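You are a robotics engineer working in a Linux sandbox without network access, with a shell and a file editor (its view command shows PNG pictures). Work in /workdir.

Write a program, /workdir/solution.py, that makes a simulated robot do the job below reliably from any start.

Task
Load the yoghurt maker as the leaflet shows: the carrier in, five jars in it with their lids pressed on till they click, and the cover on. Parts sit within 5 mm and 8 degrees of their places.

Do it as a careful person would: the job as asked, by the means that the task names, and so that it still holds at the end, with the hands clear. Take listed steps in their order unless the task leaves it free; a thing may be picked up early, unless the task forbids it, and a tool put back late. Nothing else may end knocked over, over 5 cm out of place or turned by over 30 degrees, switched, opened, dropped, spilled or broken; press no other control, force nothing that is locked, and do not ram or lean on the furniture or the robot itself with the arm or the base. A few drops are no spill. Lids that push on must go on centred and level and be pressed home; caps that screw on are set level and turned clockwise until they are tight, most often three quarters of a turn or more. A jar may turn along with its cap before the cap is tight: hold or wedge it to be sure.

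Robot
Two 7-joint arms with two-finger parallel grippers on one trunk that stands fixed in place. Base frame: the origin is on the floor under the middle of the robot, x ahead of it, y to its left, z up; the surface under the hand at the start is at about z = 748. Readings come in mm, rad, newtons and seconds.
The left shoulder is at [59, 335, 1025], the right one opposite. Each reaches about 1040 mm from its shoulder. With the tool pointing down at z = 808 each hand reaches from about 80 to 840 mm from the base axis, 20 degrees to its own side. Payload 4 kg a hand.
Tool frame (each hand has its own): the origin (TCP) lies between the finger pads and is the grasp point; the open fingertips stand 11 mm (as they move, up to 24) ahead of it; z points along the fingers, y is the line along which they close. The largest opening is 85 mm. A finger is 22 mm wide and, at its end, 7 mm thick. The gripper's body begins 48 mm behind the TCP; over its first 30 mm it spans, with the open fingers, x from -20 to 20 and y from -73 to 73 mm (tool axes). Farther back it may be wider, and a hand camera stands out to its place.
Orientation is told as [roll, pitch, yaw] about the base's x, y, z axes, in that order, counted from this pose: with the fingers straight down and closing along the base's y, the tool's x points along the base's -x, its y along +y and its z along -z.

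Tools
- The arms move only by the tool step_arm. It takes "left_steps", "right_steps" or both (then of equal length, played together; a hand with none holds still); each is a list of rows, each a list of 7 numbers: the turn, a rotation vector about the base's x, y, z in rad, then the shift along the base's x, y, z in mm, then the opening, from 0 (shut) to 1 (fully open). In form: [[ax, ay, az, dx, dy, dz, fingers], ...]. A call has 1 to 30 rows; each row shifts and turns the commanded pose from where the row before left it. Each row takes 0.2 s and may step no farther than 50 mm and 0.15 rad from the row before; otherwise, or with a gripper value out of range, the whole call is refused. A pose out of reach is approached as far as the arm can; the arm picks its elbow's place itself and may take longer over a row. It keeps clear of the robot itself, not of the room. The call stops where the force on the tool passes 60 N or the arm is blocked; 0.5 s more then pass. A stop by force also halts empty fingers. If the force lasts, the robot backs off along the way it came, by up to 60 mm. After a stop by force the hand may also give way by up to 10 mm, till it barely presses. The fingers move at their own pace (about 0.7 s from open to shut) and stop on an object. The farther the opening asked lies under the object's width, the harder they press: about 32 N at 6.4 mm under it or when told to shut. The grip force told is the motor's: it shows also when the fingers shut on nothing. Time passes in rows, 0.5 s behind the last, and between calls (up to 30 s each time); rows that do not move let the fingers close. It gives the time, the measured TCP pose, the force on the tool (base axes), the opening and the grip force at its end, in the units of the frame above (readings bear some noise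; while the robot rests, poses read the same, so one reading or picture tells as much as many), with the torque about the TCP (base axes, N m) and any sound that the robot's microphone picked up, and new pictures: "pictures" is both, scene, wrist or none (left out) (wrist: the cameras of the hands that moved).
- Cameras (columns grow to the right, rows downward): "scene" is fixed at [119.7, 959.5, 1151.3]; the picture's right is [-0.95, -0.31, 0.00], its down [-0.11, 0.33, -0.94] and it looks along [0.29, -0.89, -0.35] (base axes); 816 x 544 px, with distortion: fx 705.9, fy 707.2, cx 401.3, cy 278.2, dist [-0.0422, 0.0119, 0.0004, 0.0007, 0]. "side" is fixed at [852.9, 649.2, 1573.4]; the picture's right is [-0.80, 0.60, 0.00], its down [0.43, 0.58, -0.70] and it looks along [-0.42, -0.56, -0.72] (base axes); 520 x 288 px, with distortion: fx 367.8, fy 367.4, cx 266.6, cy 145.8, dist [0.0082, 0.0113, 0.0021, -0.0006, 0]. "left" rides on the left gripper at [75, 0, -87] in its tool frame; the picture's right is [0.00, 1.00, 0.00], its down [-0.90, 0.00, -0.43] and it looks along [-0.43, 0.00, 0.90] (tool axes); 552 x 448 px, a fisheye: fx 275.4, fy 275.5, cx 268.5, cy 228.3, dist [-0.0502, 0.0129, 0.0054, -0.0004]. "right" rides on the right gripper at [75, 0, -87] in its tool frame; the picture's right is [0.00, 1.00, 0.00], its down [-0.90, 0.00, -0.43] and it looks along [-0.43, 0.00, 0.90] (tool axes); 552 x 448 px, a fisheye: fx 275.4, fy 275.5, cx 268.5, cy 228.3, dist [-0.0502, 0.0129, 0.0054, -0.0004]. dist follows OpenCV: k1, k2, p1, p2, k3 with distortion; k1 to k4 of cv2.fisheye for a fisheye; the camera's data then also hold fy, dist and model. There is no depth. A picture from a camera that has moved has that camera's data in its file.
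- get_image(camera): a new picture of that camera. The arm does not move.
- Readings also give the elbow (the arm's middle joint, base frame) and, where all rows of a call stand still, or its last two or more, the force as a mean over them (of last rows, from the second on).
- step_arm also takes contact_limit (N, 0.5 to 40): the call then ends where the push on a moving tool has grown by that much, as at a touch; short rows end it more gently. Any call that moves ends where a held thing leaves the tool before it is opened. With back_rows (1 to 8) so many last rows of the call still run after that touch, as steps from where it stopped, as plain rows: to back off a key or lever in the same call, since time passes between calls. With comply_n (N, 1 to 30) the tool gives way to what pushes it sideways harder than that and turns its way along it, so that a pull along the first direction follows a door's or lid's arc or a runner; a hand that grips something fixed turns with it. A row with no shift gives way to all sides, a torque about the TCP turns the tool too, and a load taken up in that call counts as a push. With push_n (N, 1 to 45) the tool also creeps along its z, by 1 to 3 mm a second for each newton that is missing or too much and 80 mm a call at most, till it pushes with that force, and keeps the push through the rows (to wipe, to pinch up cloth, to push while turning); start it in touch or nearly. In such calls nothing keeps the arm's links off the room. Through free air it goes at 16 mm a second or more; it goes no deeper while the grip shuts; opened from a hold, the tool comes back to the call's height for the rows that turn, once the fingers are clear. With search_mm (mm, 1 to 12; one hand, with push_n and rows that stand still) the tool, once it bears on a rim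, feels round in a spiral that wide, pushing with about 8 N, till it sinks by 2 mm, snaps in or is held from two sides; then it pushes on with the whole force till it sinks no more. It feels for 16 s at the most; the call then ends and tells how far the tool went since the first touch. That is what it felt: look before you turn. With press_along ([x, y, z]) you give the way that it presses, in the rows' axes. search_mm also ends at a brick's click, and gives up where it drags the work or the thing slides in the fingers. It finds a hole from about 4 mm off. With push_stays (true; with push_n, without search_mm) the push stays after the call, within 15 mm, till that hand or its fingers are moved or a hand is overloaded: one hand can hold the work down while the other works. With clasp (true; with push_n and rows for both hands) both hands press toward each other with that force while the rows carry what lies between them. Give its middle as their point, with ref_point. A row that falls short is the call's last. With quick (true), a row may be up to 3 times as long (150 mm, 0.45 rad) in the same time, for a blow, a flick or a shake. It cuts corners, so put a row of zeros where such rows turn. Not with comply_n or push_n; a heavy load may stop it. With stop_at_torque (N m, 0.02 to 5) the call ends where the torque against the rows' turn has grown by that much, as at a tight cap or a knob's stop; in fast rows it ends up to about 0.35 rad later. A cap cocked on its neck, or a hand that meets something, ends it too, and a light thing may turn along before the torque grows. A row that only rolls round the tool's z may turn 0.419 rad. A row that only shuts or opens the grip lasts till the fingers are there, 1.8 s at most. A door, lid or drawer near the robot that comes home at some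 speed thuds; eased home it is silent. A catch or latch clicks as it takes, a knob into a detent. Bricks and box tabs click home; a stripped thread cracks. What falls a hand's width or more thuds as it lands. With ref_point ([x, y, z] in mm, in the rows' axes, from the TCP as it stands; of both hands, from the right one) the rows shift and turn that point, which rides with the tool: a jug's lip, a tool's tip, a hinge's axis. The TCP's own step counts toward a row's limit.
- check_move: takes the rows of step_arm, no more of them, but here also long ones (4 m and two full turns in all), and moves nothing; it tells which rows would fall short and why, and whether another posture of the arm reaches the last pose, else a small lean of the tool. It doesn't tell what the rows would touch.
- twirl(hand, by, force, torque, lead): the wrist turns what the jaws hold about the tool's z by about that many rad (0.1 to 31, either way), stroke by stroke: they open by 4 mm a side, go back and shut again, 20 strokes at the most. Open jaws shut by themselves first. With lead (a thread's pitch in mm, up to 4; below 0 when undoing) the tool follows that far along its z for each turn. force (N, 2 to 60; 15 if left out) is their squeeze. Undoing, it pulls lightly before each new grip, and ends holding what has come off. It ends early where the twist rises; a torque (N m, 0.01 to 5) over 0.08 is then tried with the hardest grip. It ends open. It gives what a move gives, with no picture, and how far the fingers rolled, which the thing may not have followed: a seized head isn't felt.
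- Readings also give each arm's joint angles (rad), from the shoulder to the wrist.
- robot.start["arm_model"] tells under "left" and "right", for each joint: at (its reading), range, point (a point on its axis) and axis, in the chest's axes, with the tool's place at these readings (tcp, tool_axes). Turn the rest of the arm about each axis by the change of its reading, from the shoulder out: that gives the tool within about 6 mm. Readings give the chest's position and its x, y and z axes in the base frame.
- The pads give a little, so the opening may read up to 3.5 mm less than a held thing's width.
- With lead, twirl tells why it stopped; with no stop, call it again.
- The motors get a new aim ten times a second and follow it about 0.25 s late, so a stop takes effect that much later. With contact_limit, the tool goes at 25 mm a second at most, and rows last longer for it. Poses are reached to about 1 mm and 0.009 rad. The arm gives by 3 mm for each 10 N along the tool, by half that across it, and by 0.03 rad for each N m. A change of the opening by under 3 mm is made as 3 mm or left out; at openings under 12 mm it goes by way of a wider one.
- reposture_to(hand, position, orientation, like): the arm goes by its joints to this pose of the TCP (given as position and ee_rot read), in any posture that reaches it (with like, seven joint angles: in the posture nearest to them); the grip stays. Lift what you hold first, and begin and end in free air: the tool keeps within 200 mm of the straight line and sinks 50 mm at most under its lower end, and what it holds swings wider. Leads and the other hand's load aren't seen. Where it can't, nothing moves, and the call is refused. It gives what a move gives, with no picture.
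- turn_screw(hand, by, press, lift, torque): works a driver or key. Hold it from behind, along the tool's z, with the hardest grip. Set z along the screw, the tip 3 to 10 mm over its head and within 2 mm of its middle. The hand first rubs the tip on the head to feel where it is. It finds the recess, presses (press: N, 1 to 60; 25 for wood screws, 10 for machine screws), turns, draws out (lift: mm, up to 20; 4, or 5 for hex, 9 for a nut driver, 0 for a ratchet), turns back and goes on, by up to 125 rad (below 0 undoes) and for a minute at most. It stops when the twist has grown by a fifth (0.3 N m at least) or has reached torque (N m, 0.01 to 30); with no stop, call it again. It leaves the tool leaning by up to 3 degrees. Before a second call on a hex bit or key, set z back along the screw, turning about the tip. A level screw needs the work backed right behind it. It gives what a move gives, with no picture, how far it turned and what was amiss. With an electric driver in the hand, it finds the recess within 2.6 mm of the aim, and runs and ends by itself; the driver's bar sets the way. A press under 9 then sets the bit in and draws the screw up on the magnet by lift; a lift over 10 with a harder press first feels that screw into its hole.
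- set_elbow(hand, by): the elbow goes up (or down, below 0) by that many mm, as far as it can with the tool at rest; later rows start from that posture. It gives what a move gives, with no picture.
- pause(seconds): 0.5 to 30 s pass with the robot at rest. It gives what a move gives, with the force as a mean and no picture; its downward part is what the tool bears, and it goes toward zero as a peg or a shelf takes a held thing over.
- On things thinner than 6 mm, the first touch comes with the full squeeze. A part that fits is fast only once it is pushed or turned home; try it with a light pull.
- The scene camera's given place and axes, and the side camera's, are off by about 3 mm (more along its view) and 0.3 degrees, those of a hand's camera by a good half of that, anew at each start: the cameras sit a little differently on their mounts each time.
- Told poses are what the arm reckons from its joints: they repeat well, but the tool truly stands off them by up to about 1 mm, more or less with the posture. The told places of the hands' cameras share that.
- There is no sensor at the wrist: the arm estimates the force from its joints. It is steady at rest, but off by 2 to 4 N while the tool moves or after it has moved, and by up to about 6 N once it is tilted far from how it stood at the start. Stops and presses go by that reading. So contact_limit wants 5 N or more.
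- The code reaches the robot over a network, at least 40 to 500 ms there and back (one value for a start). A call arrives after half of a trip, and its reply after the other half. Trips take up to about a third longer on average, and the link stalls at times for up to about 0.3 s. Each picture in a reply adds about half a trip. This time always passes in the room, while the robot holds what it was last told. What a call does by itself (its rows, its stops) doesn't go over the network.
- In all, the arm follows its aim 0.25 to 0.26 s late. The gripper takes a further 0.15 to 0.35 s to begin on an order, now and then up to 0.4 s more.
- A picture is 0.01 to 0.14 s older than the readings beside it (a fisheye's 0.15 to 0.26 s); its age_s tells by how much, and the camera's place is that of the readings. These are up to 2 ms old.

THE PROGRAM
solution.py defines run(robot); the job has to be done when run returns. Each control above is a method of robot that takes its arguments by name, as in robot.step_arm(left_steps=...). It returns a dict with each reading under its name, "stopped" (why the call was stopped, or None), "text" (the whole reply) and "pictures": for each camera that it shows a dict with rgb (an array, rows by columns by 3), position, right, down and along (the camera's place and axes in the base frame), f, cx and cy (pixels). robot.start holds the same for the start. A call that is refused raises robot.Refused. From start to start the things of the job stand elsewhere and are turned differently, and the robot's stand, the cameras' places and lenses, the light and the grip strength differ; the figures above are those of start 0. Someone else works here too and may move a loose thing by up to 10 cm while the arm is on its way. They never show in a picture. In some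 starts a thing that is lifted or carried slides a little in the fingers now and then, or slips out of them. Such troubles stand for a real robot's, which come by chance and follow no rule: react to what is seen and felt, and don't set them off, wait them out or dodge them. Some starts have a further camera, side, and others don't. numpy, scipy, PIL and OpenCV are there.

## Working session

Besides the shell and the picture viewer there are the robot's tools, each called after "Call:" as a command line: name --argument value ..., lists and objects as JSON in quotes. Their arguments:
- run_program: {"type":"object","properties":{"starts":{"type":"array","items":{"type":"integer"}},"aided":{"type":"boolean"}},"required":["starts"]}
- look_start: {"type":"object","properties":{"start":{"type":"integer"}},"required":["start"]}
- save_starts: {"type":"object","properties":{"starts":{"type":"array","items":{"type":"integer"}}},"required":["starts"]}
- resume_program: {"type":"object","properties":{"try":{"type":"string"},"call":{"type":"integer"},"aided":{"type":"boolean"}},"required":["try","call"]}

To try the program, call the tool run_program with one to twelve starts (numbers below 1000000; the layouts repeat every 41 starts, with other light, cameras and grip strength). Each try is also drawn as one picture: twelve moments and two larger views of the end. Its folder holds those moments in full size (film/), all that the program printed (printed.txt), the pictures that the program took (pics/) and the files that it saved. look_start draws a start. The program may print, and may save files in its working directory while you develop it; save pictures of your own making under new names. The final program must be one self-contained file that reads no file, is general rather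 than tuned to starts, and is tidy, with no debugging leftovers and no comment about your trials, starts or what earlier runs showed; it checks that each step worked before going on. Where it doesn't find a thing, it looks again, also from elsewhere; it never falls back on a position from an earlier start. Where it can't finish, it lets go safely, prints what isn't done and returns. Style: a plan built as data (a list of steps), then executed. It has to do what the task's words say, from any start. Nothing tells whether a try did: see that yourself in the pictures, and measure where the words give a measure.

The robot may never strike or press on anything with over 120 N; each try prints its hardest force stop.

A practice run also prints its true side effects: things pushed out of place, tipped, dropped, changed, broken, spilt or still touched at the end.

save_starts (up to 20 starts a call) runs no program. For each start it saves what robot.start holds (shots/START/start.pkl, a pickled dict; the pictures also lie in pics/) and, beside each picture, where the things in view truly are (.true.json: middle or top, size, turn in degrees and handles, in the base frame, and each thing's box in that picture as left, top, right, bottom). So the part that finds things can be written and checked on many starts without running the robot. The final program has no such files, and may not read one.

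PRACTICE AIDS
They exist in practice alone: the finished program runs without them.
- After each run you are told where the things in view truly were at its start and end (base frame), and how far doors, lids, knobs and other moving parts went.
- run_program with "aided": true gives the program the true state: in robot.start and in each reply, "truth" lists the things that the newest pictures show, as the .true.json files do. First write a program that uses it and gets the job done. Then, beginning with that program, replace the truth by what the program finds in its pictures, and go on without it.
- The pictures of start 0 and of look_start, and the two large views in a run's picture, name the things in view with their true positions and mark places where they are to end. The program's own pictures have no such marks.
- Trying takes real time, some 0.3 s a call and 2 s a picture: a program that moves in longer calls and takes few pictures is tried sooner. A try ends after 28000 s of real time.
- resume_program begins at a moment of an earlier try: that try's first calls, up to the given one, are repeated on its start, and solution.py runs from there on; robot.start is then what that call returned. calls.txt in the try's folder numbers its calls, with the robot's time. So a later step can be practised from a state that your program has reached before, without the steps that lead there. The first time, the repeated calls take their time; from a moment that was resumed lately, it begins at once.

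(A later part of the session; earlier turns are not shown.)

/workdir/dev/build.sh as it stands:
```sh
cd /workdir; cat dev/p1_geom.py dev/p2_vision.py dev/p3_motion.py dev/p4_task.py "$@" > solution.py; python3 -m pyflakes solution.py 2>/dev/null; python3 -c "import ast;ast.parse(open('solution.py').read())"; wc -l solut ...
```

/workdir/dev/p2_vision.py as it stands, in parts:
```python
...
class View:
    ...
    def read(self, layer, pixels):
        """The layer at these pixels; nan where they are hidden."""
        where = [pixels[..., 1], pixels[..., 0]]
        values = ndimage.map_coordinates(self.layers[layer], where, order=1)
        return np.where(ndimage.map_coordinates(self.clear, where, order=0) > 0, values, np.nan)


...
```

```bash
cd /workdir && cat dev/p4_task.py
```

```text
# ---------------------------------------------------------------- choosing grips

LEANS = np.radians([10, 18, 26, 32, 38])
LEVELLING_LEANS = np.radians([-34, -22, -10, 10, 18, 26, 38, 50])  # to set a tilted thing level
RAISING_LEANS = np.radians([62, 70, -42, -48])                     # to stand a lying jar up
TURNING_LEANS = np.radians([90, -90])                              # to lay it another way round
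HEADINGS = np.radians(np.arange(0, 360, 12))
AMPLE = 14.0                    # room beyond this counts for nothing
TAKE_SLACK, GIVE_SLACK = 16, 9  # how much wider than the thing the fingers open


@dataclass
class Transfer:
    """How an arm takes a thing, and how it gives it up."""
    arm: Arm
    thing: Thing
    goal: Thing
    lean: float
    take: float
    give: float
    merit: float

    def taking(self):
        return grip_pose(self.thing, self.take, self.lean)

    def giving(self):
        return grip_pose(self.goal, self.give, self.lean)


def room(points, things, board):
    """How much room these points of a hand have; below 0 where they hit something."""
    floor = np.where(inside(board, points) > -4, BOARD, TABLE)
    if np.min(points[:, 2] - floor) < 1:
        return -1.0
    leaflet = np.min((points[:, 2] - TABLE) / 2 - behind(board, points))
    return min(clearance(points, things), leaflet + 5, AMPLE)


def best_transfer(arms, leans, thing, takes, goal, gives):
    """The best of the transfers that two tables of merit, by arm, lean and heading, allow."""
    takes, gives = takes[..., :, None], gives[..., None, :]
    merit = np.minimum(takes, gives)
    if thing.kind == "carrier":
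        holes_match = np.abs(wrap(HEADINGS[:, None] - HEADINGS, HOLE_PITCH)) < 0.01
        merit = np.where(holes_match, merit, -np.inf)
    liking = merit + 10 * (merit > 1) + 0.1 * (takes + gives) - 5 * np.abs(leans - LEANS[1])[:, None, None]
    arm, lean, take, give = best = np.unravel_index(liking.argmax(), liking.shape)
    return Transfer(arms[arm], thing, goal, leans[lean], HEADINGS[take], HEADINGS[give], merit[best])


# ---------------------------------------------------------------- the job

COUNT = {"carrier": 1, "cover": 1, "jar": 5, "lid": 5}
RESTS_ON = {"carrier": "base", "jar": "carrier", "lid": "jar", "cover": "base"}
STATIONS = [[(380, 450), (380, 130), (600, 130), (600, 450)],       # of the left hand, in two rounds
            [(680, 290), (490, 290), (300, 600), (520, 620), (490, 0)]]
SIDES = np.radians([180, 135, 90, 45, 20, -20, -45, -90, -135, 0])  # of the base, to look at
NUDGES = np.array([(0, 0, 0), (3, 0, 0), (-3, 0, 0), (0, 2.5, 0), (0, -2.5, 0), (6, 0, 0), (-6, 0, 0)])


class Job:
    """What is known of the things on the table, and the skills that load them."""

    def __init__(self, robot):
        self.arms = [Arm(robot, hand) for hand in HANDS]
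        self.board = None
        self.loose = []         # things that are still to be loaded
        self.parts = {}         # the base and what is in it, by kind and number
        self.order = None       # the carrier's holes, the farthest first
        self.oriented = False   # whether the base's label was seen where the base now stands
        self.taken = None       # the latest transfer
        self.bias = 1.0         # weighs the merits of grips, so that a new attempt takes another

    @property
    def base(self):
        return self.parts["base", 0]

    def things(self):
        return self.loose + list(self.parts.values())

    def small_things(self):
        return [thing for thing in self.things() if not thing.wide]

    def missing(self, kind):
        return COUNT[kind] - sum(thing.kind == kind for thing in self.things())

    def keep_above(self):
        """Has the hands travel high enough for the things as they now stand."""
        for arm in self.arms:
            arm.altitude = max(TRAVEL, *(thing.top + 18 for thing in self.things()))

    def use(self, arm):
        for other in self.arms:
            if other is not arm:
                other.rest()
        return arm

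    def rest(self):
        self.use(None)

    def in_machine(self, thing):
        return apart(thing.middle, self.base.foot) < self.base.radius

    def awkward(self, thing):
        """Whether it is tilted, or stands so near the board's edge that it may be."""
        return thing.tilt > 0.01 or on_edge(thing, self.board)

    def under(self, kind, number):
        return self.parts[RESTS_ON[kind], number if kind == "lid" else 0]

    def goal(self, kind, number):
        """Where this thing belongs, going by what it is to rest on."""
        under = self.under(kind, number)
        place = under.holes()[self.order[number]] if kind == "jar" else under.foot
        return Thing(kind, at_height(place, self.base.foot[2] + SEAT[kind]), yaw=self.base.yaw)

    # ------------------------------------------------------------ looking

    def survey(self, thorough=False):
        """Finds the base and the loose things; looks from further places where some are missing."""
        self.rest()
        views = []
        for stations in STATIONS:
            for arm in self.arms:
                poses = [Pose(np.array([x, arm.side * y, 1040.0]), attitude(0, radians(8)))
                         for x, y in stations]
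                views += self.use(arm).scan([pose for pose in poses if arm.ease(pose) > 0])
            if self.take_stock(views) and not thorough:
                break
        if not self.parts:
            raise Surprise("the base is not in sight")
        fallen = [thing for kind in filter(self.missing, COUNT)
                  for thing in find_fallen(kind, views, self.board, self.things())]
        self.loose += fallen
        self.keep_above()
        for thing in fallen:
            with suppress(Surprise):
                self.examine(thing)
        if not self.oriented:
            self.orient()

    def take_stock(self, views):
        """Notes what these views show; tells whether that is all there should be."""
        self.board = find_board(views)
        self.loose = [thing for thing in self.loose if self.in_machine(thing) and thing.misses < 2]
        for base in find("base", 1, views, self.board, []):
            shift = base.foot - self.parts.setdefault(("base", 0), base).foot
            if np.linalg.norm(shift) > 6:
                self.oriented = False
                for thing in self.things():
                    thing.foot = thing.foot + shift
        if not self.parts:
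            return False
        views = [view.without(self.small_things()) for view in views]
        for kind in filter(self.missing, COUNT):
            self.loose += find(kind, self.missing(kind), views, self.board, self.things())
        return not any(map(self.missing, COUNT))

    def view_of(self, points, normals, eyes):
        """A list with the best view of this surface from one of the places; empty if there is none."""
        options = []
        for eye, arm, heading, lean in product(eyes, self.arms, HEADINGS[::2], np.radians([0, 15, 30, 45])):
            pose = arm.aloft(arm.pose_with_eye(eye, attitude(heading, lean)))
            if arm.ease(pose) > 2 and room(pose.world(hand_points(OPEN)), [], self.board) >= AMPLE:
                squarely = np.sum(unit(pose.world(arm.mount) - points) * normals, -1).clip(0, 0.5)
                shown = 2 * np.mean(squarely * arm.would_see(pose, points))
                options.append((shown + min(arm.ease(pose), 30) / 400 - arm.resting / 10, arm, pose))
        if not options:
            return []
        _, arm, pose = max(options, key=lambda option: option[0])
        try:
            self.use(arm).set_gap(OPEN)
            arm.travel(pose)
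        except Surprise:
            arm.rest()
            return []
        return [arm.look()]

    def orient(self):
        """Looks at the base's wall from one side after another, till its label shows."""
        base, views, yaw = self.base, [], None
        jars = [thing for thing in self.loose if thing.kind == "jar"]
        for side in SIDES:
            outward = bearing(side + np.radians(np.arange(-40, 41, 8)))
            eyes = [base.at(200) + radius * bearing(side + aside)
                    for radius, aside in product((170, 215, 260), np.radians([0, 25, -25, 50, -50]))]
            wall = base.at(30) + base.radius * outward
            views += [view.without(jars) for view in self.view_of(wall, outward, eyes)]
            yaw = label_yaw(base, views)
            if yaw is not None:
                break
        if yaw is None:
            raise Surprise("the base's label is not in sight")
        foot, by = base.foot, wrap(yaw - base.yaw)
        for thing in filter(self.in_machine, self.things()):
            thing.foot, thing.yaw = foot + turn(by * UP) @ (thing.foot - foot), thing.yaw + by
        if len(self.parts) == 1:
            self.order = np.argsort([-hole[0] for hole in base.holes()])
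        self.oriented = True

    def confirm(self, thing, view, within):
        """Puts the thing where the view shows it, which has to be near to where it was thought to be."""
        top = thing.at(thing.shape.outline[2])[2]
        nearer = [other for other in self.small_things() if other is not thing and other.top > top + 1]
        seen = fit(thing, [view.without(nearer)], LEVEL if thing.wide else SHIFTING)
        if seen.support < SEEN_AGAIN or np.linalg.norm(seen.foot - thing.foot) > within:
            thing.misses += 1
            raise Surprise(f"the {thing.kind} is not where it was")
        thing.foot = at_height(seen.foot, thing.foot[2])
        if thing.kind == "carrier":
            thing.yaw = seen.yaw
        return seen

    def examine(self, thing):
        """Learns from close views how a jar or lid stands, leans or lies, or that it is not there."""
        if thing.wide:
            return
        eyes = at_height(thing.middle, 990) + 110 * bearing(np.radians([90, 0, -90, 180]))
        around = circle(thing.middle, UP, 45, 12)
        views = [view for eye in eyes for view in self.view_of(around, UP, [eye])]
        seen = settled(tumbled(thing, views), views, self.board)
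        if seen.support < SEEN:
            self.loose.remove(thing)
            raise Surprise(f"the {thing.kind} is not where it was")
        thing.foot, thing.axis, thing.yaw = seen.foot, seen.axis, azimuth(seen.axis)

    # ------------------------------------------------------------ planning

    def holds(self, thing, leans, gone=None):
        """The merit of holding the thing where it is, by arm, lean and heading; below 0 it won't do."""
        near = [t for t in self.things() if t is not gone and 10 < apart(t.middle, thing.middle) < 400]
        hand = np.concatenate([hand_points(round(thing.shape.width + slack)) for slack in (0, TAKE_SLACK)])
        table = np.full((len(self.arms), len(leans), len(HEADINGS)), -np.inf)
        for (i, lean), (j, heading) in product(enumerate(leans), enumerate(HEADINGS)):
            pose = grip_pose(thing, heading, lean)
            poses = [pose, pose.shifted((TRAVEL + SAG - thing.bottom) * UP)]
            if self.in_machine(thing):      # there the camera has to get above it as well
                poses.append(Pose(at_height(thing.foot - pose.axes @ CAMERA, TRAVEL + 15), pose.axes))
            ease = np.array([min(map(arm.ease, poses)) for arm in self.arms])
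            if ease.max() > 0:
                table[:, i, j] = np.minimum(ease, room(pose.world(hand), near, self.board)) + ease / 50
        return table * self.bias

    def spots(self, thing):
        """Free places on the board for the thing, the nearest first."""
        grid = np.array(list(product(range(-120, 121, 40), range(-360, 361, 60), [0])))
        others = [other for other in self.things() if other is not thing]
        free = [place for place in self.board.foot + grid @ turn(self.board.yaw * UP).T
                if inside(self.board, place) > thing.radius
                and all(apart(place, other.middle) > thing.radius + other.radius + 20 for other in others)]
        return [Thing(thing.kind, place) for place in sorted(free, key=lambda p: apart(p, thing.middle))]

    def choose(self, goal):
        """The best way to bring a loose thing to the goal; it may first have to stand elsewhere."""
        gives = self.holds(goal, LEANS)
        for _ in range(4):
            waiting = [thing for thing in self.loose if thing.kind == goal.kind]
            waiting = [thing for thing in waiting if self.in_machine(thing)] or waiting
            if not waiting:
                raise Surprise(f"no {goal.kind} is in sight")
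            transfers = [best_transfer(self.arms, LEANS, thing, self.holds(thing, LEANS), goal, gives)
                         for thing in waiting if not self.awkward(thing)]
            if any(transfer.merit > 2 for transfer in transfers):
                return max(transfers, key=lambda transfer: transfer.merit)
            waiting.sort(key=lambda thing: thing.tilt)
            if not any(self.make_way(thing, goal, gives) for thing in waiting):
                break
        raise Surprise(f"there is no way to hold the {goal.kind}")

    def make_way(self, thing, goal, gives):
        """Moves the thing to a free place from which it can go on to its goal; tells whether it could."""
        def to_goal(spot):
            return best_transfer(self.arms, LEANS, spot, self.holds(spot, LEANS, thing), goal, gives).merit

        def to_stand(spot):
            return self.holds(spot, RAISING_LEANS, thing).max()

        if self.awkward(thing):
            self.examine(thing)
        spots = self.spots(thing)
        ways = [] if thing.lying else [(LEVELLING_LEANS if thing.tilt > 0.1 else LEANS, spots, to_goal)]
        if thing.kind == "jar" and thing.tilt > radians(25):
            laid = [laid_jar(spot.foot, 0.0) for spot in spots if inside(self.board, spot.foot) > 70]
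            ways += [(RAISING_LEANS, spots, to_goal), (TURNING_LEANS, laid, to_stand)]
        return any(self.shift(thing, *way) for way in ways)

    def shift(self, thing, leans, spots, onward):
        """Moves the thing to one of the spots with a good merit for going on; tells whether it could."""
        takes, options = self.holds(thing, leans), []
        for spot in spots if takes.max() > 0.5 else []:
            transfer = best_transfer(self.arms, leans, thing, takes, spot, self.holds(spot, leans, thing))
            options.append((min(transfer.merit, onward(spot)), transfer))
            if options[-1][0] > min(takes.max(), 9) - len(options) / 4 and options[-1][0] > 0.5:
                break
        merit, transfer = max(options, key=lambda option: option[0], default=(0, None))
        if merit > 0.5:
            self.rest()
            self.take(transfer)
            if not self.set_down(transfer.arm, transfer.giving(), transfer.goal):
                raise Surprise(f"something is in the way of the {thing.kind}")
        return merit > 0.5

    # ------------------------------------------------------------ handling

    def take(self, transfer):
        """Grips the thing and lifts it."""
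        arm, thing, width = self.use(transfer.arm), transfer.thing, transfer.thing.shape.width
        across = transfer.taking().axes[:, 1]
        way = unit(UP - across[2] * across)
        way *= (arm.altitude - thing.bottom - thing.shape.tips + 4) / way[2]
        arm.set_gap(OPEN)
        arm.travel(transfer.taking().shifted(way))
        self.confirm(thing, arm.look(), 15)
        arm.set_gap(width + TAKE_SLACK)
        arm.move(transfer.taking().shifted(way))
        if arm.feel(transfer.taking().place - arm.pose.place, 10, 5) > 3:
            raise Surprise(f"something is in the way of the {thing.kind}")
        self.confirm(thing, arm.look(), 7)
        arm.move(transfer.taking())
        arm.set_gap(0)
        if abs(arm.gap - width) > 4:
            arm.set_gap(min(max(arm.gap, width) + TAKE_SLACK, OPEN))
            raise Surprise(f"the fingers did not get the {thing.kind}")
        self.loose.remove(thing)
        self.taken = transfer
        centring = (arm.pose.place - transfer.taking().place) @ across
        arm.load = replace(thing, foot=thing.foot + centring * across)
        arm.rise()

    def let_go(self, arm, thing):
        """Opens the fingers and leaves the held thing, which is now as given."""
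        arm.load = None
        self.loose.append(thing)
        self.keep_above()
        arm.set_gap(thing.shape.width + GIVE_SLACK)
        arm.rise()

    def set_down(self, arm, pose, spot):
        """Puts the held thing on this place; tells whether it was free."""
        arm.travel(pose)
        free = arm.lower(spot.foot, 24)
        if free:
            self.let_go(arm, replace(spot, foot=at_height(arm.load.foot, spot.foot[2]), yaw=arm.load.yaw))
        return free

    def seat(self, transfer):
        """Lowers the held thing into its place, feeling round for it where it sits on a rim."""
        arm, goal, pose = transfer.arm, transfer.goal, transfer.giving()
        arm.travel(pose)
        aims = goal.foot + NUDGES @ turn(heading_of(pose.axes) * UP).T
        if not any(arm.lower(aim, RIM[goal.kind]) for aim in aims):
            raise Surprise(f"the {goal.kind} does not go into its place")

    def press(self, arm, lid, axes):
        """Presses the lid with shut fingers; tells whether it clicked."""
        edge = np.array([-11, 0, fingertip(0)])
        top = at_height(lid.foot, lid.top)
        arm.set_gap(0)
        arm.travel(Pose(top - axes @ edge, axes))
        arm.feel(top - 5 * UP - arm.pose.world(edge), 7, 2)
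        inward = unit(at_height(arm.shoulder - top, 0))
        for force in (24, 30, 38):
            if "snap" not in arm.heard:
                arm.step([STILL] * 5, push_n=force, press_along=unit(inward / 4 - UP).tolist())
        arm.rise()
        return "snap" in arm.heard

    def load(self, kind, number):
        """Brings one thing to its place and checks that it sits there."""
        transfer = self.choose(self.goal(kind, number))
        arm, axes = transfer.arm, transfer.giving().axes
        self.rest()
        self.confirm(self.under(kind, number), arm.look_down(transfer.goal.foot, axes), 10)
        transfer.goal = goal = self.goal(kind, number)
        self.take(transfer)
        arm.heard = ""
        self.seat(transfer)
        placed = replace(goal)
        self.let_go(arm, placed)
        seen = self.confirm(placed, arm.look_down(goal.foot, axes), 12)
        if np.linalg.norm(seen.foot - goal.foot) > 4 or abs(placed.yaw - goal.yaw) > radians(3):
            raise Surprise(f"the {kind} sits askew")
        if kind == "lid" and not self.press(arm, placed, axes):
            raise Surprise("the lid does not click")
        self.loose.remove(placed)
        self.parts[kind, number] = placed

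    def ways_back(self, transfer):
        """Poses and places to put the held thing down: where it came from, then free places."""
        yield transfer.taking(), transfer.thing
        for spot in self.spots(transfer.thing)[::3]:
            merits = self.holds(spot, [transfer.lean])[self.arms.index(transfer.arm), 0]
            if merits.max() > 2:
                yield grip_pose(spot, HEADINGS[merits.argmax()], transfer.lean), spot

    def free_hands(self):
        """Puts down what a hand holds, and takes the hands away."""
        if self.taken and self.taken.arm.load:
            if not any(self.set_down(self.taken.arm, *way) for way in self.ways_back(self.taken)):
                raise Surprise(f"there is no place to put the {self.taken.thing.kind} down")
        self.rest()

    def recover(self, failures):
        """Gets ready for a new attempt at a step."""
        self.free_hands()
        self.survey(thorough=failures > 2)
        if failures > 1:
            self.bias = np.random.default_rng(failures).uniform(0.5, 1, (len(self.arms), 1, len(HEADINGS)))


# ---------------------------------------------------------------- the plan

PLAN = [
    ("find the things", Job.survey, ()),
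    ("carrier in", Job.load, ("carrier", 0)),
    *[(f"jar {number + 1} in", Job.load, ("jar", number)) for number in range(5)],
    *[(f"lid {number + 1} pressed on", Job.load, ("lid", number)) for number in range(5)],
    ("cover on", Job.load, ("cover", 0)),
    ("hands clear", Job.free_hands, ()),
]
ATTEMPTS = 6


def perform(robot, job, name, action, arguments):
    """Attempts a step till it works; tells whether it did."""
    job.bias = 1.0
    for failures in range(ATTEMPTS):
        try:
            if failures:
                job.recover(failures)
            action(job, *arguments)
            return True
        except (Surprise, robot.Refused) as why:
            print(f"{name}: {why}")
    return False


def run(robot):
    job = Job(robot)
    for index, step in enumerate(PLAN):
        if not perform(robot, job, *step):
            with suppress(Surprise, robot.Refused):
                job.free_hands()
            print("Not done:", "; ".join(name for name, *_ in PLAN[index:]))
            return
```

```bash
cd /workdir && ls runs | tail -12; cat dev/dbg.py; d=$(ls -d runs/*017*84*); ls $d; grep -n -B25 -A25 "in the way" $d/dev.txt | cut -c1-220
```

```text
016_start80
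016_start9
017_start115
017_start80
017_start82
017_start83
017_start84
017_start85
017_start86
017_start87
017_start88
017_start89


# ---- development wrapper ----
import pickle, sys, time, traceback
_H=dict(base=58,carrier=50,jar=68,lid=15,cover=81)
_out=open('dev.txt','w')
def _log(*a): print(*a,file=_out,flush=True)
def _f(v,n=1): return '['+' '.join(f'{x:.{n}f}' for x in np.ravel(v))+']'
class _Rec:
    def __init__(s,r):
        s._r=r; s.start=r.start; s.Refused=r.Refused; s.log=[]; s.n=0; s.truth=[]; s.job=None
        s.state={k:v for k,v in r.start.items() if k not in('pictures','truth','arm_model','text')}; s._pics(r.start)
    def _pics(s,r):
        for c,p in (r.get('pictures') or {}).items():
            s.truth=r.get('truth') or []
            arm=[a for a in s.job.arms if a.hand==c] if s.job else []
            stack=[f.name for f in traceback.extract_stack() if not f.name.startswith('_')][-6:]
            s.log.append(dict(cam=c,pic={k:v for k,v in p.items() if k!='rgb'},state=dict(s.state),truth=s.truth,note='/'.join(stack),call=s.n,
                mount=arm[0].mount if arm else None, load=dict(vars(arm[0].load)) if arm and arm[0].load else None,
                things=[dict(vars(t)) for t in s.job.things()] if s.job else []))
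    def __getattr__(s,name):
        f=getattr(s._r,name)
        def _call(*a,**k):
            r=f(*a,**k); s.n+=1
            if 'left_position' in r:
                s.state={k:v for k,v in r.items() if k not in('pictures','truth','text')}
                h='left' if 'left_steps' in k or k.get('hand')=='left' else 'right'
                o={a:b for a,b in k.items() if a in('contact_limit','push_n','search_mm')}
                st=(r['stopped'] or '').replace('the force on the tool changed by as much as was asked','CONTACT').split('; the commanded')[0]
                _log(f"    #{s.n} t{r['clock']:.0f} {name[:4]} {h[0]} n{len(k.get(h+'_steps',[]))} {o or ''} {_f(r[h+'_position'])} F{_f(r[h+'_ft_force'],0)} gap {r[h+'_finger_gap']} q{_f(r[h+'_joint angles'])} {st} {r.get('heard','')}")
            s._pics(r); return r
        return _call
def _err(t,truth):
    c=t.at(_H[t.kind]/2); T=[x for x in truth if x['name'].endswith(t.kind)]
    if not T: return 'no truth'
    x=min(T,key=lambda x:np.linalg.norm(c-x['centre']))
    s=f"err {_f(c-x['centre'])} tilt {np.degrees(t.tilt):.0f}/{x['tilt']}"
    if t.kind=='carrier': s+=f" yaw {np.degrees(wrap(t.yaw-radians(x['yaw']-90),HOLE_PITCH)):.1f}"
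    if t.kind=='base': s+=f" yaw {np.degrees(wrap(t.yaw-radians(x['yaw']-90))):.1f}"
    return s
_run=run
def run(robot):
    R=_Rec(robot)
    def hook(cls,name,pre=None,post=None):
        f=getattr(cls,name)
        def _g(*a,**k):
            if pre: pre(*a)
            try: r=f(*a,**k)
            except Surprise as e:
                _log(f'  !! {name}: {e}'); raise
            if post: post(r,*a)
            return r
        setattr(cls,name,_g); return _g
    hook(Job,'__init__',post=lambda r,j,*a:setattr(R,'job',j))
    def stock(r,j,*a):
        T=[t for e in R.log[-18:] for t in e['truth']]
        for t in j.things(): _log(f'  stock {t.kind} {_f(t.foot,0)} s{t.support:.2f}',_err(t,T))
    hook(Job,'take_stock',post=stock)
    hook(Job,'take',pre=lambda j,t:_log(f' take {t.thing.kind} {t.arm.hand} lean {np.degrees(t.lean):.0f} take {np.degrees(wrap(t.take+t.thing.yaw)):.0f} give {np.degrees(wrap(t.give+t.goal.yaw)):.0f} merit {t.merit:.1f} from {_f(t.thing.foot,0)} to {_f(t.goal.foot,0)}'))
    hook(Job,'examine',post=lambda r,j,t:_log('  examined',t.kind,_f(t.axis,2),_err(t,R.truth)))
    hook(Job,'orient',post=lambda r,j:_log('  label',_err(j.base,[t for e in R.log[-3:] for t in e['truth']])))
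    hook(Arm,'slide',post=lambda r,a:_log(f'  slide {r:.1f}'))
    hook(Job,'let_go',pre=lambda j,a,t:_log('  let go at',_f(a.load.foot)))
    for n in('seat','press','set_down','free_hands','load','recover'): hook(Job,n,pre=lambda *a,n=n:_log(' '+n))
    g=globals(); f0=g['fit']
    def _fit(thing,views,*a,**k):
        r=f0(thing,views,*a,**k); who=sys._getframe(1).f_code.co_name
        if who in vars(Job) or who in vars(Arm): _log(f"  fit {who}<{sys._getframe(2).f_code.co_name} {thing.kind} pic{len(R.log)-1} s{r.support:.2f} moved {_f(r.foot-thing.foot)}",_err(r,R.truth))
        return r
    g['fit']=_fit
    def looked(v,arm):
        if arm.load: _log(f'  inhand pic{len(R.log)-1} {arm.load.kind}',_err(arm.load,R.truth))
    hook(Arm,'look',post=looked); hook(Arm,'move'); hook(Arm,'note')
    for i,(name,action,args) in enumerate(PLAN):
        def _act(j,*a,name=name,action=action):
            _log('STEP',name,f'#{R.n}'); action(j,*a)
        PLAN[i]=(name,_act,args)
    try: _run(R)
    finally: pickle.dump(R.log,open('log.pkl','wb'))
calls.txt
dev.txt
film
film.png
log.pkl
pics
printed.txt
solution.py
153-    #128 t251 step l n13 {'contact_limit': 10} [586.9 103.0 881.7] F[2 -0 -2] gap 53.7 q[0.1 0.7 -0.5 1.4 0.3 0.9 0.4]  
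154-    #129 t252 step l n2  [586.0 103.5 881.6] F[2 1 -2] gap 53.7 q[0.1 0.7 -0.5 1.4 0.3 0.9 0.4]  
155-    #130 t257 step l n25 {'contact_limit': 7} [586.5 103.6 842.2] F[2 0 -2] gap 53.7 q[0.1 0.8 -0.5 1.5 0.3 0.8 0.4] stopped in row 24 (left hand): CONTACT 
156-    #131 t259 step l n6 {'contact_limit': 7} [586.7 103.6 842.2] F[2 0 -2] gap 53.7 q[0.1 0.8 -0.5 1.5 0.3 0.8 0.4] stopped in row 4 (left hand): CONTACT 
157-  let go at [586.5 104.8 782.2]
158-    #132 t260 step l n1  [586.9 103.5 842.4] F[2 -0 -1] gap 62.9 q[0.1 0.8 -0.5 1.5 0.3 0.8 0.4]  
159-    #133 t261 step l n3  [586.5 104.4 895.8] F[1 0 0] gap 62.9 q[0.1 0.7 -0.5 1.4 0.3 0.9 0.4]  
160-    #134 t263 step l n1  [586.4 104.3 895.7] F[1 0 -0] gap 84.7 q[0.1 0.7 -0.5 1.4 0.3 0.9 0.4]  
161-    #135 t264 step l n3  [555.6 155.2 888.1] F[1 0 -1] gap 84.7 q[-0.1 0.6 -0.5 1.6 0.3 0.8 0.5]  
162-  fit confirm<load jar pic32 s0.82 moved [1.2 -0.5 0.0] err [0.4 1.2 0.0] tilt 0/0
163-STEP jar 5 in #136
164-    #137 t268 step l n13  [392.9 578.4 901.4] F[1 1 -1] gap 84.7 q[-0.7 0.4 -0.1 1.8 0.1 0.9 0.2]  
165-    #139 t270 step l n5  [498.3 499.7 900.3] F[2 0 -1] gap 84.7 q[-0.5 0.5 -0.2 1.6 0.1 1.0 0.3]  
166-    #141 t271 step l n5  [393.3 359.1 901.1] F[1 2 -1] gap 84.7 q[-0.2 0.3 -0.2 2.1 0.1 0.8 -0.4]  
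167-    #143 t274 step l n11  [361.9 423.5 901.0] F[2 1 -1] gap 84.7 q[-0.2 0.2 0.1 2.1 -0.1 0.8 -1.3]  
168-  examined jar [0.00 0.00 1.00] err [-1.1 0.7 0.0] tilt 0/0
169-    #145 t277 step l n4  [381.1 492.2 1039.8] F[1 1 -2] gap 84.7 q[-0.3 0.1 0.2 1.7 -0.0 1.3 -1.2]  
170-    #146 t281 repo l n0  [399.7 559.8 1040.2] F[3 1 -1] gap 84.7 q[-0.6 0.3 0.0 1.6 -0.0 1.3 0.0]  
171- take jar left lean 18 take 60 give -24 merit 14.4 from [464 499 748] to [480 406 760]
172-    #147 t283 step l n7  [463.5 497.7 902.6] F[0 0 -0] gap 84.7 q[0.0 0.4 0.3 2.0 0.2 0.6 -0.9]  
173-  fit confirm<take jar pic37 s0.72 moved [0.0 -1.4 0.0] err [-1.1 -0.7 0.0] tilt 0/0
174-    #149 t284 step l n1  [463.3 497.8 902.7] F[1 0 0] gap 70.0 q[0.0 0.4 0.3 2.0 0.2 0.6 -0.9]  
175-    #150 t285 step l n2  [464.0 497.3 902.9] F[0 1 0] gap 70.0 q[0.0 0.4 0.3 2.0 0.2 0.6 -0.9]  
176-    #151 t289 step l n19 {'contact_limit': 10} [464.4 496.8 829.8] F[1 -0 2] gap 70.0 q[0.0 0.5 0.3 2.1 0.2 0.3 -1.0] stopped in row 17 (left hand): CONTACT 
177-    #152 t291 step l n5 {'contact_limit': 10} [464.2 497.1 828.7] F[3 -1 2] gap 70.4 q[0.0 0.5 0.3 2.1 0.2 0.3 -1.0] stopped in row 3 (left hand): CONTACT 
178:  !! take: something is in the way of the jar
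179- recover
180- free_hands
181-    #153 t292 step l n3  [463.9 497.2 894.8] F[1 -0 0] gap 70.0 q[0.0 0.4 0.3 2.0 0.2 0.5 -0.9]  
182-    #154 t294 step l n4  [431.1 528.6 1040.2] F[1 1 -1] gap 70.0 q[-0.0 0.1 0.3 1.8 0.2 1.0 -0.8]  
183-    #155 t297 repo l n0  [399.8 560.1 1040.2] F[-0 0 -0] gap 70.0 q[-0.6 0.3 -0.0 1.6 0.0 1.3 0.0]  
184-    #156 t298 step l n1  [400.0 559.8 1039.7] F[1 1 -0] gap 84.7 q[-0.6 0.3 -0.0 1.6 0.0 1.3 0.0]  
185-    #157 t300 step l n7  [380.0 450.1 1039.8] F[1 2 -0] gap 84.7 q[-0.5 0.0 -0.1 1.9 -0.1 1.1 0.4]  
186-    #159 t303 step l n9  [380.0 130.0 1040.3] F[2 1 0] gap 84.7 q[0.1 0.1 -0.6 1.8 0.2 1.2 -0.8]  
187-    #161 t305 step l n6  [601.0 130.0 1039.3] F[1 1 -0] gap 84.7 q[0.1 0.6 -0.6 1.1 0.4 1.4 -0.6]  
188-    #163 t307 step l n9  [599.4 450.1 1040.4] F[2 -1 0] gap 85.3 q[-0.6 0.6 -0.6 1.2 0.3 1.3 0.0]  
189-    #165 t310 repo l n0  [399.5 560.5 1039.8] F[1 2 -0] gap 84.7 q[-0.6 0.3 -0.0 1.6 0.0 1.3 0.0]  
190-    #166 t312 step r n7  [379.7 -449.6 1039.7] F[2 -2 -2] gap 84.7 q[-0.6 0.0 -0.2 1.9 -0.1 1.1 0.4]  
191-    #168 t315 step r n9  [379.6 -129.2 1039.9] F[-1 -0 -3] gap 84.7 q[0.0 0.1 -0.7 1.8 0.2 1.2 -0.8]  
192-    #170 t317 step r n6  [601.1 -131.1 1039.4] F[-1 -1 -1] gap 84.7 q[0.1 0.6 -0.6 1.1 0.4 1.4 -0.6]  
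193-    #172 t320 step r n9  [599.3 -450.2 1040.5] F[0 -0 -0] gap 84.7 q[-0.6 0.6 -0.6 1.2 0.3 1.3 0.0]  
194-  stock cover [608 311 760] s0.86 err [-0.4 2.4 -0.5] tilt 0/0
195-  stock jar [439 549 748] s0.79 err [-0.7 2.8 0.0] tilt 0/0
196-  stock lid [402 -161 760] s0.88 err [2.2 0.8 0.5] tilt 0/0
197-  stock lid [396 -250 760] s0.85 err [1.5 0.7 0.5] tilt 0/0
198-  stock lid [636 -152 760] s0.84 err [1.8 -0.3 0.5] tilt 0/0
199-  stock lid [490 -133 760] s0.83 err [2.0 0.6 0.5] tilt 0/0
200-  stock lid [415 -423 748] s0.81 err [1.0 0.5 0.5] tilt 0/0
201-  stock base [607 43 760] s0.87 err [1.5 -0.8 0.0] tilt 0/0 yaw 2.0
202-  stock carrier [608 47 802] s0.00 err [0.0 1.6 0.0] tilt 0/0 yaw 0.6
203-  stock jar [659 12 782] s0.00 err [-0.6 0.4 0.0] tilt 0/0
```

```bash
cd /workdir && cp -r dev/p1_geom.py dev/p2_vision.py dev/p3_motion.py dev/p4_task.py /tmp/ && mkdir -p dev/bak3 && cp dev/p[1-4]_*.py dev/bak3/ && sh dev/build.sh && awk 'length>104{print FILENAME": "FNR": "length}' dev/p[1-4]_*.py; python3 -m pyflakes --version; python3 - <<'E'
import ast,re
s=open('/workdir/solution.py').read()
t=ast.parse(s)
names=set()
for n in ast.walk(t):
    if isinstance(n,(ast.FunctionDef,ast.ClassDef)): names.add(n.name)
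for n in t.body:
    if isinstance(n,ast.Assign):
        for x in ast.walk(n.targets[0]):
            if isinstance(x,ast.Name): names.add(x.id)
    if isinstance(n,(ast.Import,ast.ImportFrom)):
        for a in n.names: names.add(a.asname or a.name)
for n in ast.walk(t):
    if isinstance(n,ast.Attribute) and isinstance(n.ctx,ast.Store): names.add(n.attr)
for k in sorted(names):
    c=len(re.findall(r'\b'+k+r'\b',s))
    if c<2: print('unused',k)
E
```

```text
1304 solution.py
dev/p1_geom.py: 171: 106
dev/p2_vision.py: 141: 106
dev/p2_vision.py: 183: 113
dev/p2_vision.py: 188: 110
dev/p2_vision.py: 233: 108
dev/p2_vision.py: 319: 112
dev/p2_vision.py: 353: 109
dev/p2_vision.py: 377: 106
dev/p2_vision.py: 403: 111
dev/p2_vision.py: 421: 106
dev/p3_motion.py: 122: 106
dev/p4_task.py: 48: 107
dev/p4_task.py: 164: 108
dev/p4_task.py: 204: 105
dev/p4_task.py: 234: 107
dev/p4_task.py: 252: 107
dev/p4_task.py: 253: 105
dev/p4_task.py: 273: 106
dev/p4_task.py: 275: 107
dev/p4_task.py: 290: 105
dev/p4_task.py: 293: 106
dev/p4_task.py: 345: 106
dev/p4_task.py: 410: 107
unused run
python3.13: No module named pyflakes
```

```bash
cd /workdir && awk 'length>100{print FILENAME":"FNR":"length": "$0}' dev/p[1-4]_*.py | cut -c5- ; which black ruff flake8 pylint pycodestyle 2>/dev/null
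```

```text
p1_geom.py:50:102: RIM = {"carrier": 16, "jar": 23, "lid": 9, "cover": 8}      # how much higher a thing sits that misses
p1_geom.py:90:102:         return min(self.foot[2], self.at(self.shape.solid[0][2])[2]) - self.radius * np.sin(self.tilt)
p1_geom.py:95:103:         return max(self.at(top)[2] + radius * np.sin(self.tilt) for radius, _, top in self.shape.solid)
p1_geom.py:171:106:             distance = np.hypot(beside.clip(0), beyond.clip(0)) + np.maximum(beside, beyond).clip(None, 0)
p2_vision.py:141:106:     response = ndimage.correlate1d(view.read(layer, probes), sense * STEP if sense else 2 * RIDGE, axis=1)
p2_vision.py:176:101:                 slopes = np.sum((view.project(points + nudges) - view.project(points)) * normals, -1)
p2_vision.py:183:113:         rows, offsets, weights = np.concatenate(rows) * freedom, np.concatenate(offsets), np.concatenate(weights)
p2_vision.py:187:103:             step = np.linalg.solve(rows.T * trust @ rows + np.eye(6), rows.T * trust @ offsets - moved)
p2_vision.py:188:110:         support = weights @ np.exp(-0.5 * (offsets - rows @ step) ** 2) / (np.concatenate(lengths).sum() + 15)
p2_vision.py:214:102: AREA = np.stack(np.meshgrid(np.arange(210, 920, CELL), np.arange(-720, 820, CELL), indexing="ij"), -1)
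p2_vision.py:233:108:     return cv2.filter2D(np.float32(np.nan_to_num(image)), -1, kernel) / np.maximum(seen, 0.6 * kernel.sum())
p2_vision.py:259:104:     """Places where the views look like a thing of this kind, so far above the board; the best first."""
p2_vision.py:307:101:         pale = [v.read("pale", v.project(spots)) for v in views if (v.eye - spots[0]) @ toward > -40]
p2_vision.py:319:112:     floors = [at_height(thing.middle, z) for z, may_be in ((BOARD, margin > -8), (TABLE, margin < 8)) if may_be]
p2_vision.py:353:109:         lying = [fit(laid_jar(below, yaw), views, ROLLING, (6, 4, 3, 2)) for yaw in np.arange(4) * np.pi / 4]
p2_vision.py:363:101:     candidates = [identify(kind, p, views, board) for p in likely_places(kind, views, 2 * count + 2)]
p2_vision.py:377:106:             for angle in np.linspace(0, 2 * np.pi, round(360 * np.sin(tilt) / step) or 1, endpoint=False)]
p2_vision.py:403:111:     guesses = [Thing(kind, place) for lift in (15, 50, 90) for place in likely_places(kind, views, most, lift)]
p2_vision.py:405:102:     fits = [thing for thing in fits if thing.support > SEEN and has_room(thing, (high - low) / 2 - 5)]
p2_vision.py:421:106:     markers = [Thing("lid", tool.world(offset)) for offset in product((-3, 0, 3), (-3, 0, 3), (-5, 0, 5))]
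p2_vision.py:422:101:     seen = best_of(fit(marker, [view], (5, 5, 5, 0, 0, 0), (5, 3, 2, 2), pads) for marker in markers)
p3_motion.py:20:102:     """Turns and shifts that lead from one pose to the other; the camera never swings round behind."""
p3_motion.py:26:101:     axes = Rotation.from_matrix([turn((headings[0] + share * swing) * UP) @ turn(share * tip) @ first
p3_motion.py:36:102:         chest = Pose(np.array(robot.start["chest position"]), np.transpose(robot.start["chest axes"]))
p3_motion.py:92:101:         """Lowers the load onto this place; tells whether it is borne there, and not a rim higher."""
p3_motion.py:122:106:         home = Pose(np.multiply(REST_PLACE, [1.0, self.side, 1.0]), attitude(self.side * REST_HEADING, 0))
p4_task.py:48:107:     liking = merit + 10 * (merit > 1) + 0.1 * (takes + gives) - 5 * np.abs(leans - LEANS[1])[:, None, None]
p4_task.py:50:101:     return Transfer(arms[arm], thing, goal, leans[lean], HEADINGS[take], HEADINGS[give], merit[best])
p4_task.py:57:101: STATIONS = [[(380, 450), (380, 130), (600, 130), (600, 450)],       # of the left hand, in two rounds
p4_task.py:60:103: NUDGES = np.array([(0, 0, 0), (3, 0, 0), (-3, 0, 0), (0, 2.5, 0), (0, -2.5, 0), (6, 0, 0), (-6, 0, 0)])
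p4_task.py:162:103:         """A list with the best view of this surface from one of the places; empty if there is none."""
p4_task.py:164:108:         for eye, arm, heading, lean in product(eyes, self.arms, HEADINGS[::2], np.radians([0, 15, 30, 45])):
p4_task.py:169:101:                 options.append((shown + min(arm.ease(pose), 30) / 400 - arm.resting / 10, arm, pose))
p4_task.py:188:101:                     for radius, aside in product((170, 215, 260), np.radians([0, 25, -25, 50, -50]))]
p4_task.py:204:105:         """Puts the thing where the view shows it, which has to be near to where it was thought to be."""
p4_task.py:206:103:         nearer = [other for other in self.small_things() if other is not thing and other.top > top + 1]
p4_task.py:217:102:         """Learns from close views how a jar or lid stands, leans or lies, or that it is not there."""
p4_task.py:232:104:         """The merit of holding the thing where it is, by arm, lean and heading; below 0 it won't do."""
p4_task.py:233:103:         near = [t for t in self.things() if t is not gone and 10 < apart(t.middle, thing.middle) < 400]
p4_task.py:234:107:         hand = np.concatenate([hand_points(round(thing.shape.width + slack)) for slack in (0, TAKE_SLACK)])
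p4_task.py:240:102:                 poses.append(Pose(at_height(thing.foot - pose.axes @ CAMERA, TRAVEL + 15), pose.axes))
p4_task.py:243:103:                 table[:, i, j] = np.minimum(ease, room(pose.world(hand), near, self.board)) + ease / 50
p4_task.py:252:107:                 and all(apart(place, other.middle) > thing.radius + other.radius + 20 for other in others)]
p4_task.py:253:105:         return [Thing(thing.kind, place) for place in sorted(free, key=lambda p: apart(p, thing.middle))]
p4_task.py:263:102:             transfers = [best_transfer(self.arms, LEANS, thing, self.holds(thing, LEANS), goal, gives)
p4_task.py:273:106:         """Moves the thing to a free place from which it can go on to its goal; tells whether it could."""
p4_task.py:275:107:             return best_transfer(self.arms, LEANS, spot, self.holds(spot, LEANS, thing), goal, gives).merit
p4_task.py:283:104:         ways = [] if thing.lying else [(LEVELLING_LEANS if thing.tilt > 0.1 else LEANS, spots, to_goal)]
p4_task.py:285:101:             laid = [laid_jar(spot.foot, 0.0) for spot in spots if inside(self.board, spot.foot) > 70]
p4_task.py:290:105:         """Moves the thing to one of the spots with a good merit for going on; tells whether it could."""
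p4_task.py:293:106:             transfer = best_transfer(self.arms, leans, thing, takes, spot, self.holds(spot, leans, thing))
p4_task.py:345:106:             self.let_go(arm, replace(spot, foot=at_height(arm.load.foot, spot.foot[2]), yaw=arm.load.yaw))
p4_task.py:410:107:             self.bias = np.random.default_rng(failures).uniform(0.5, 1, (len(self.arms), 1, len(HEADINGS)))
```

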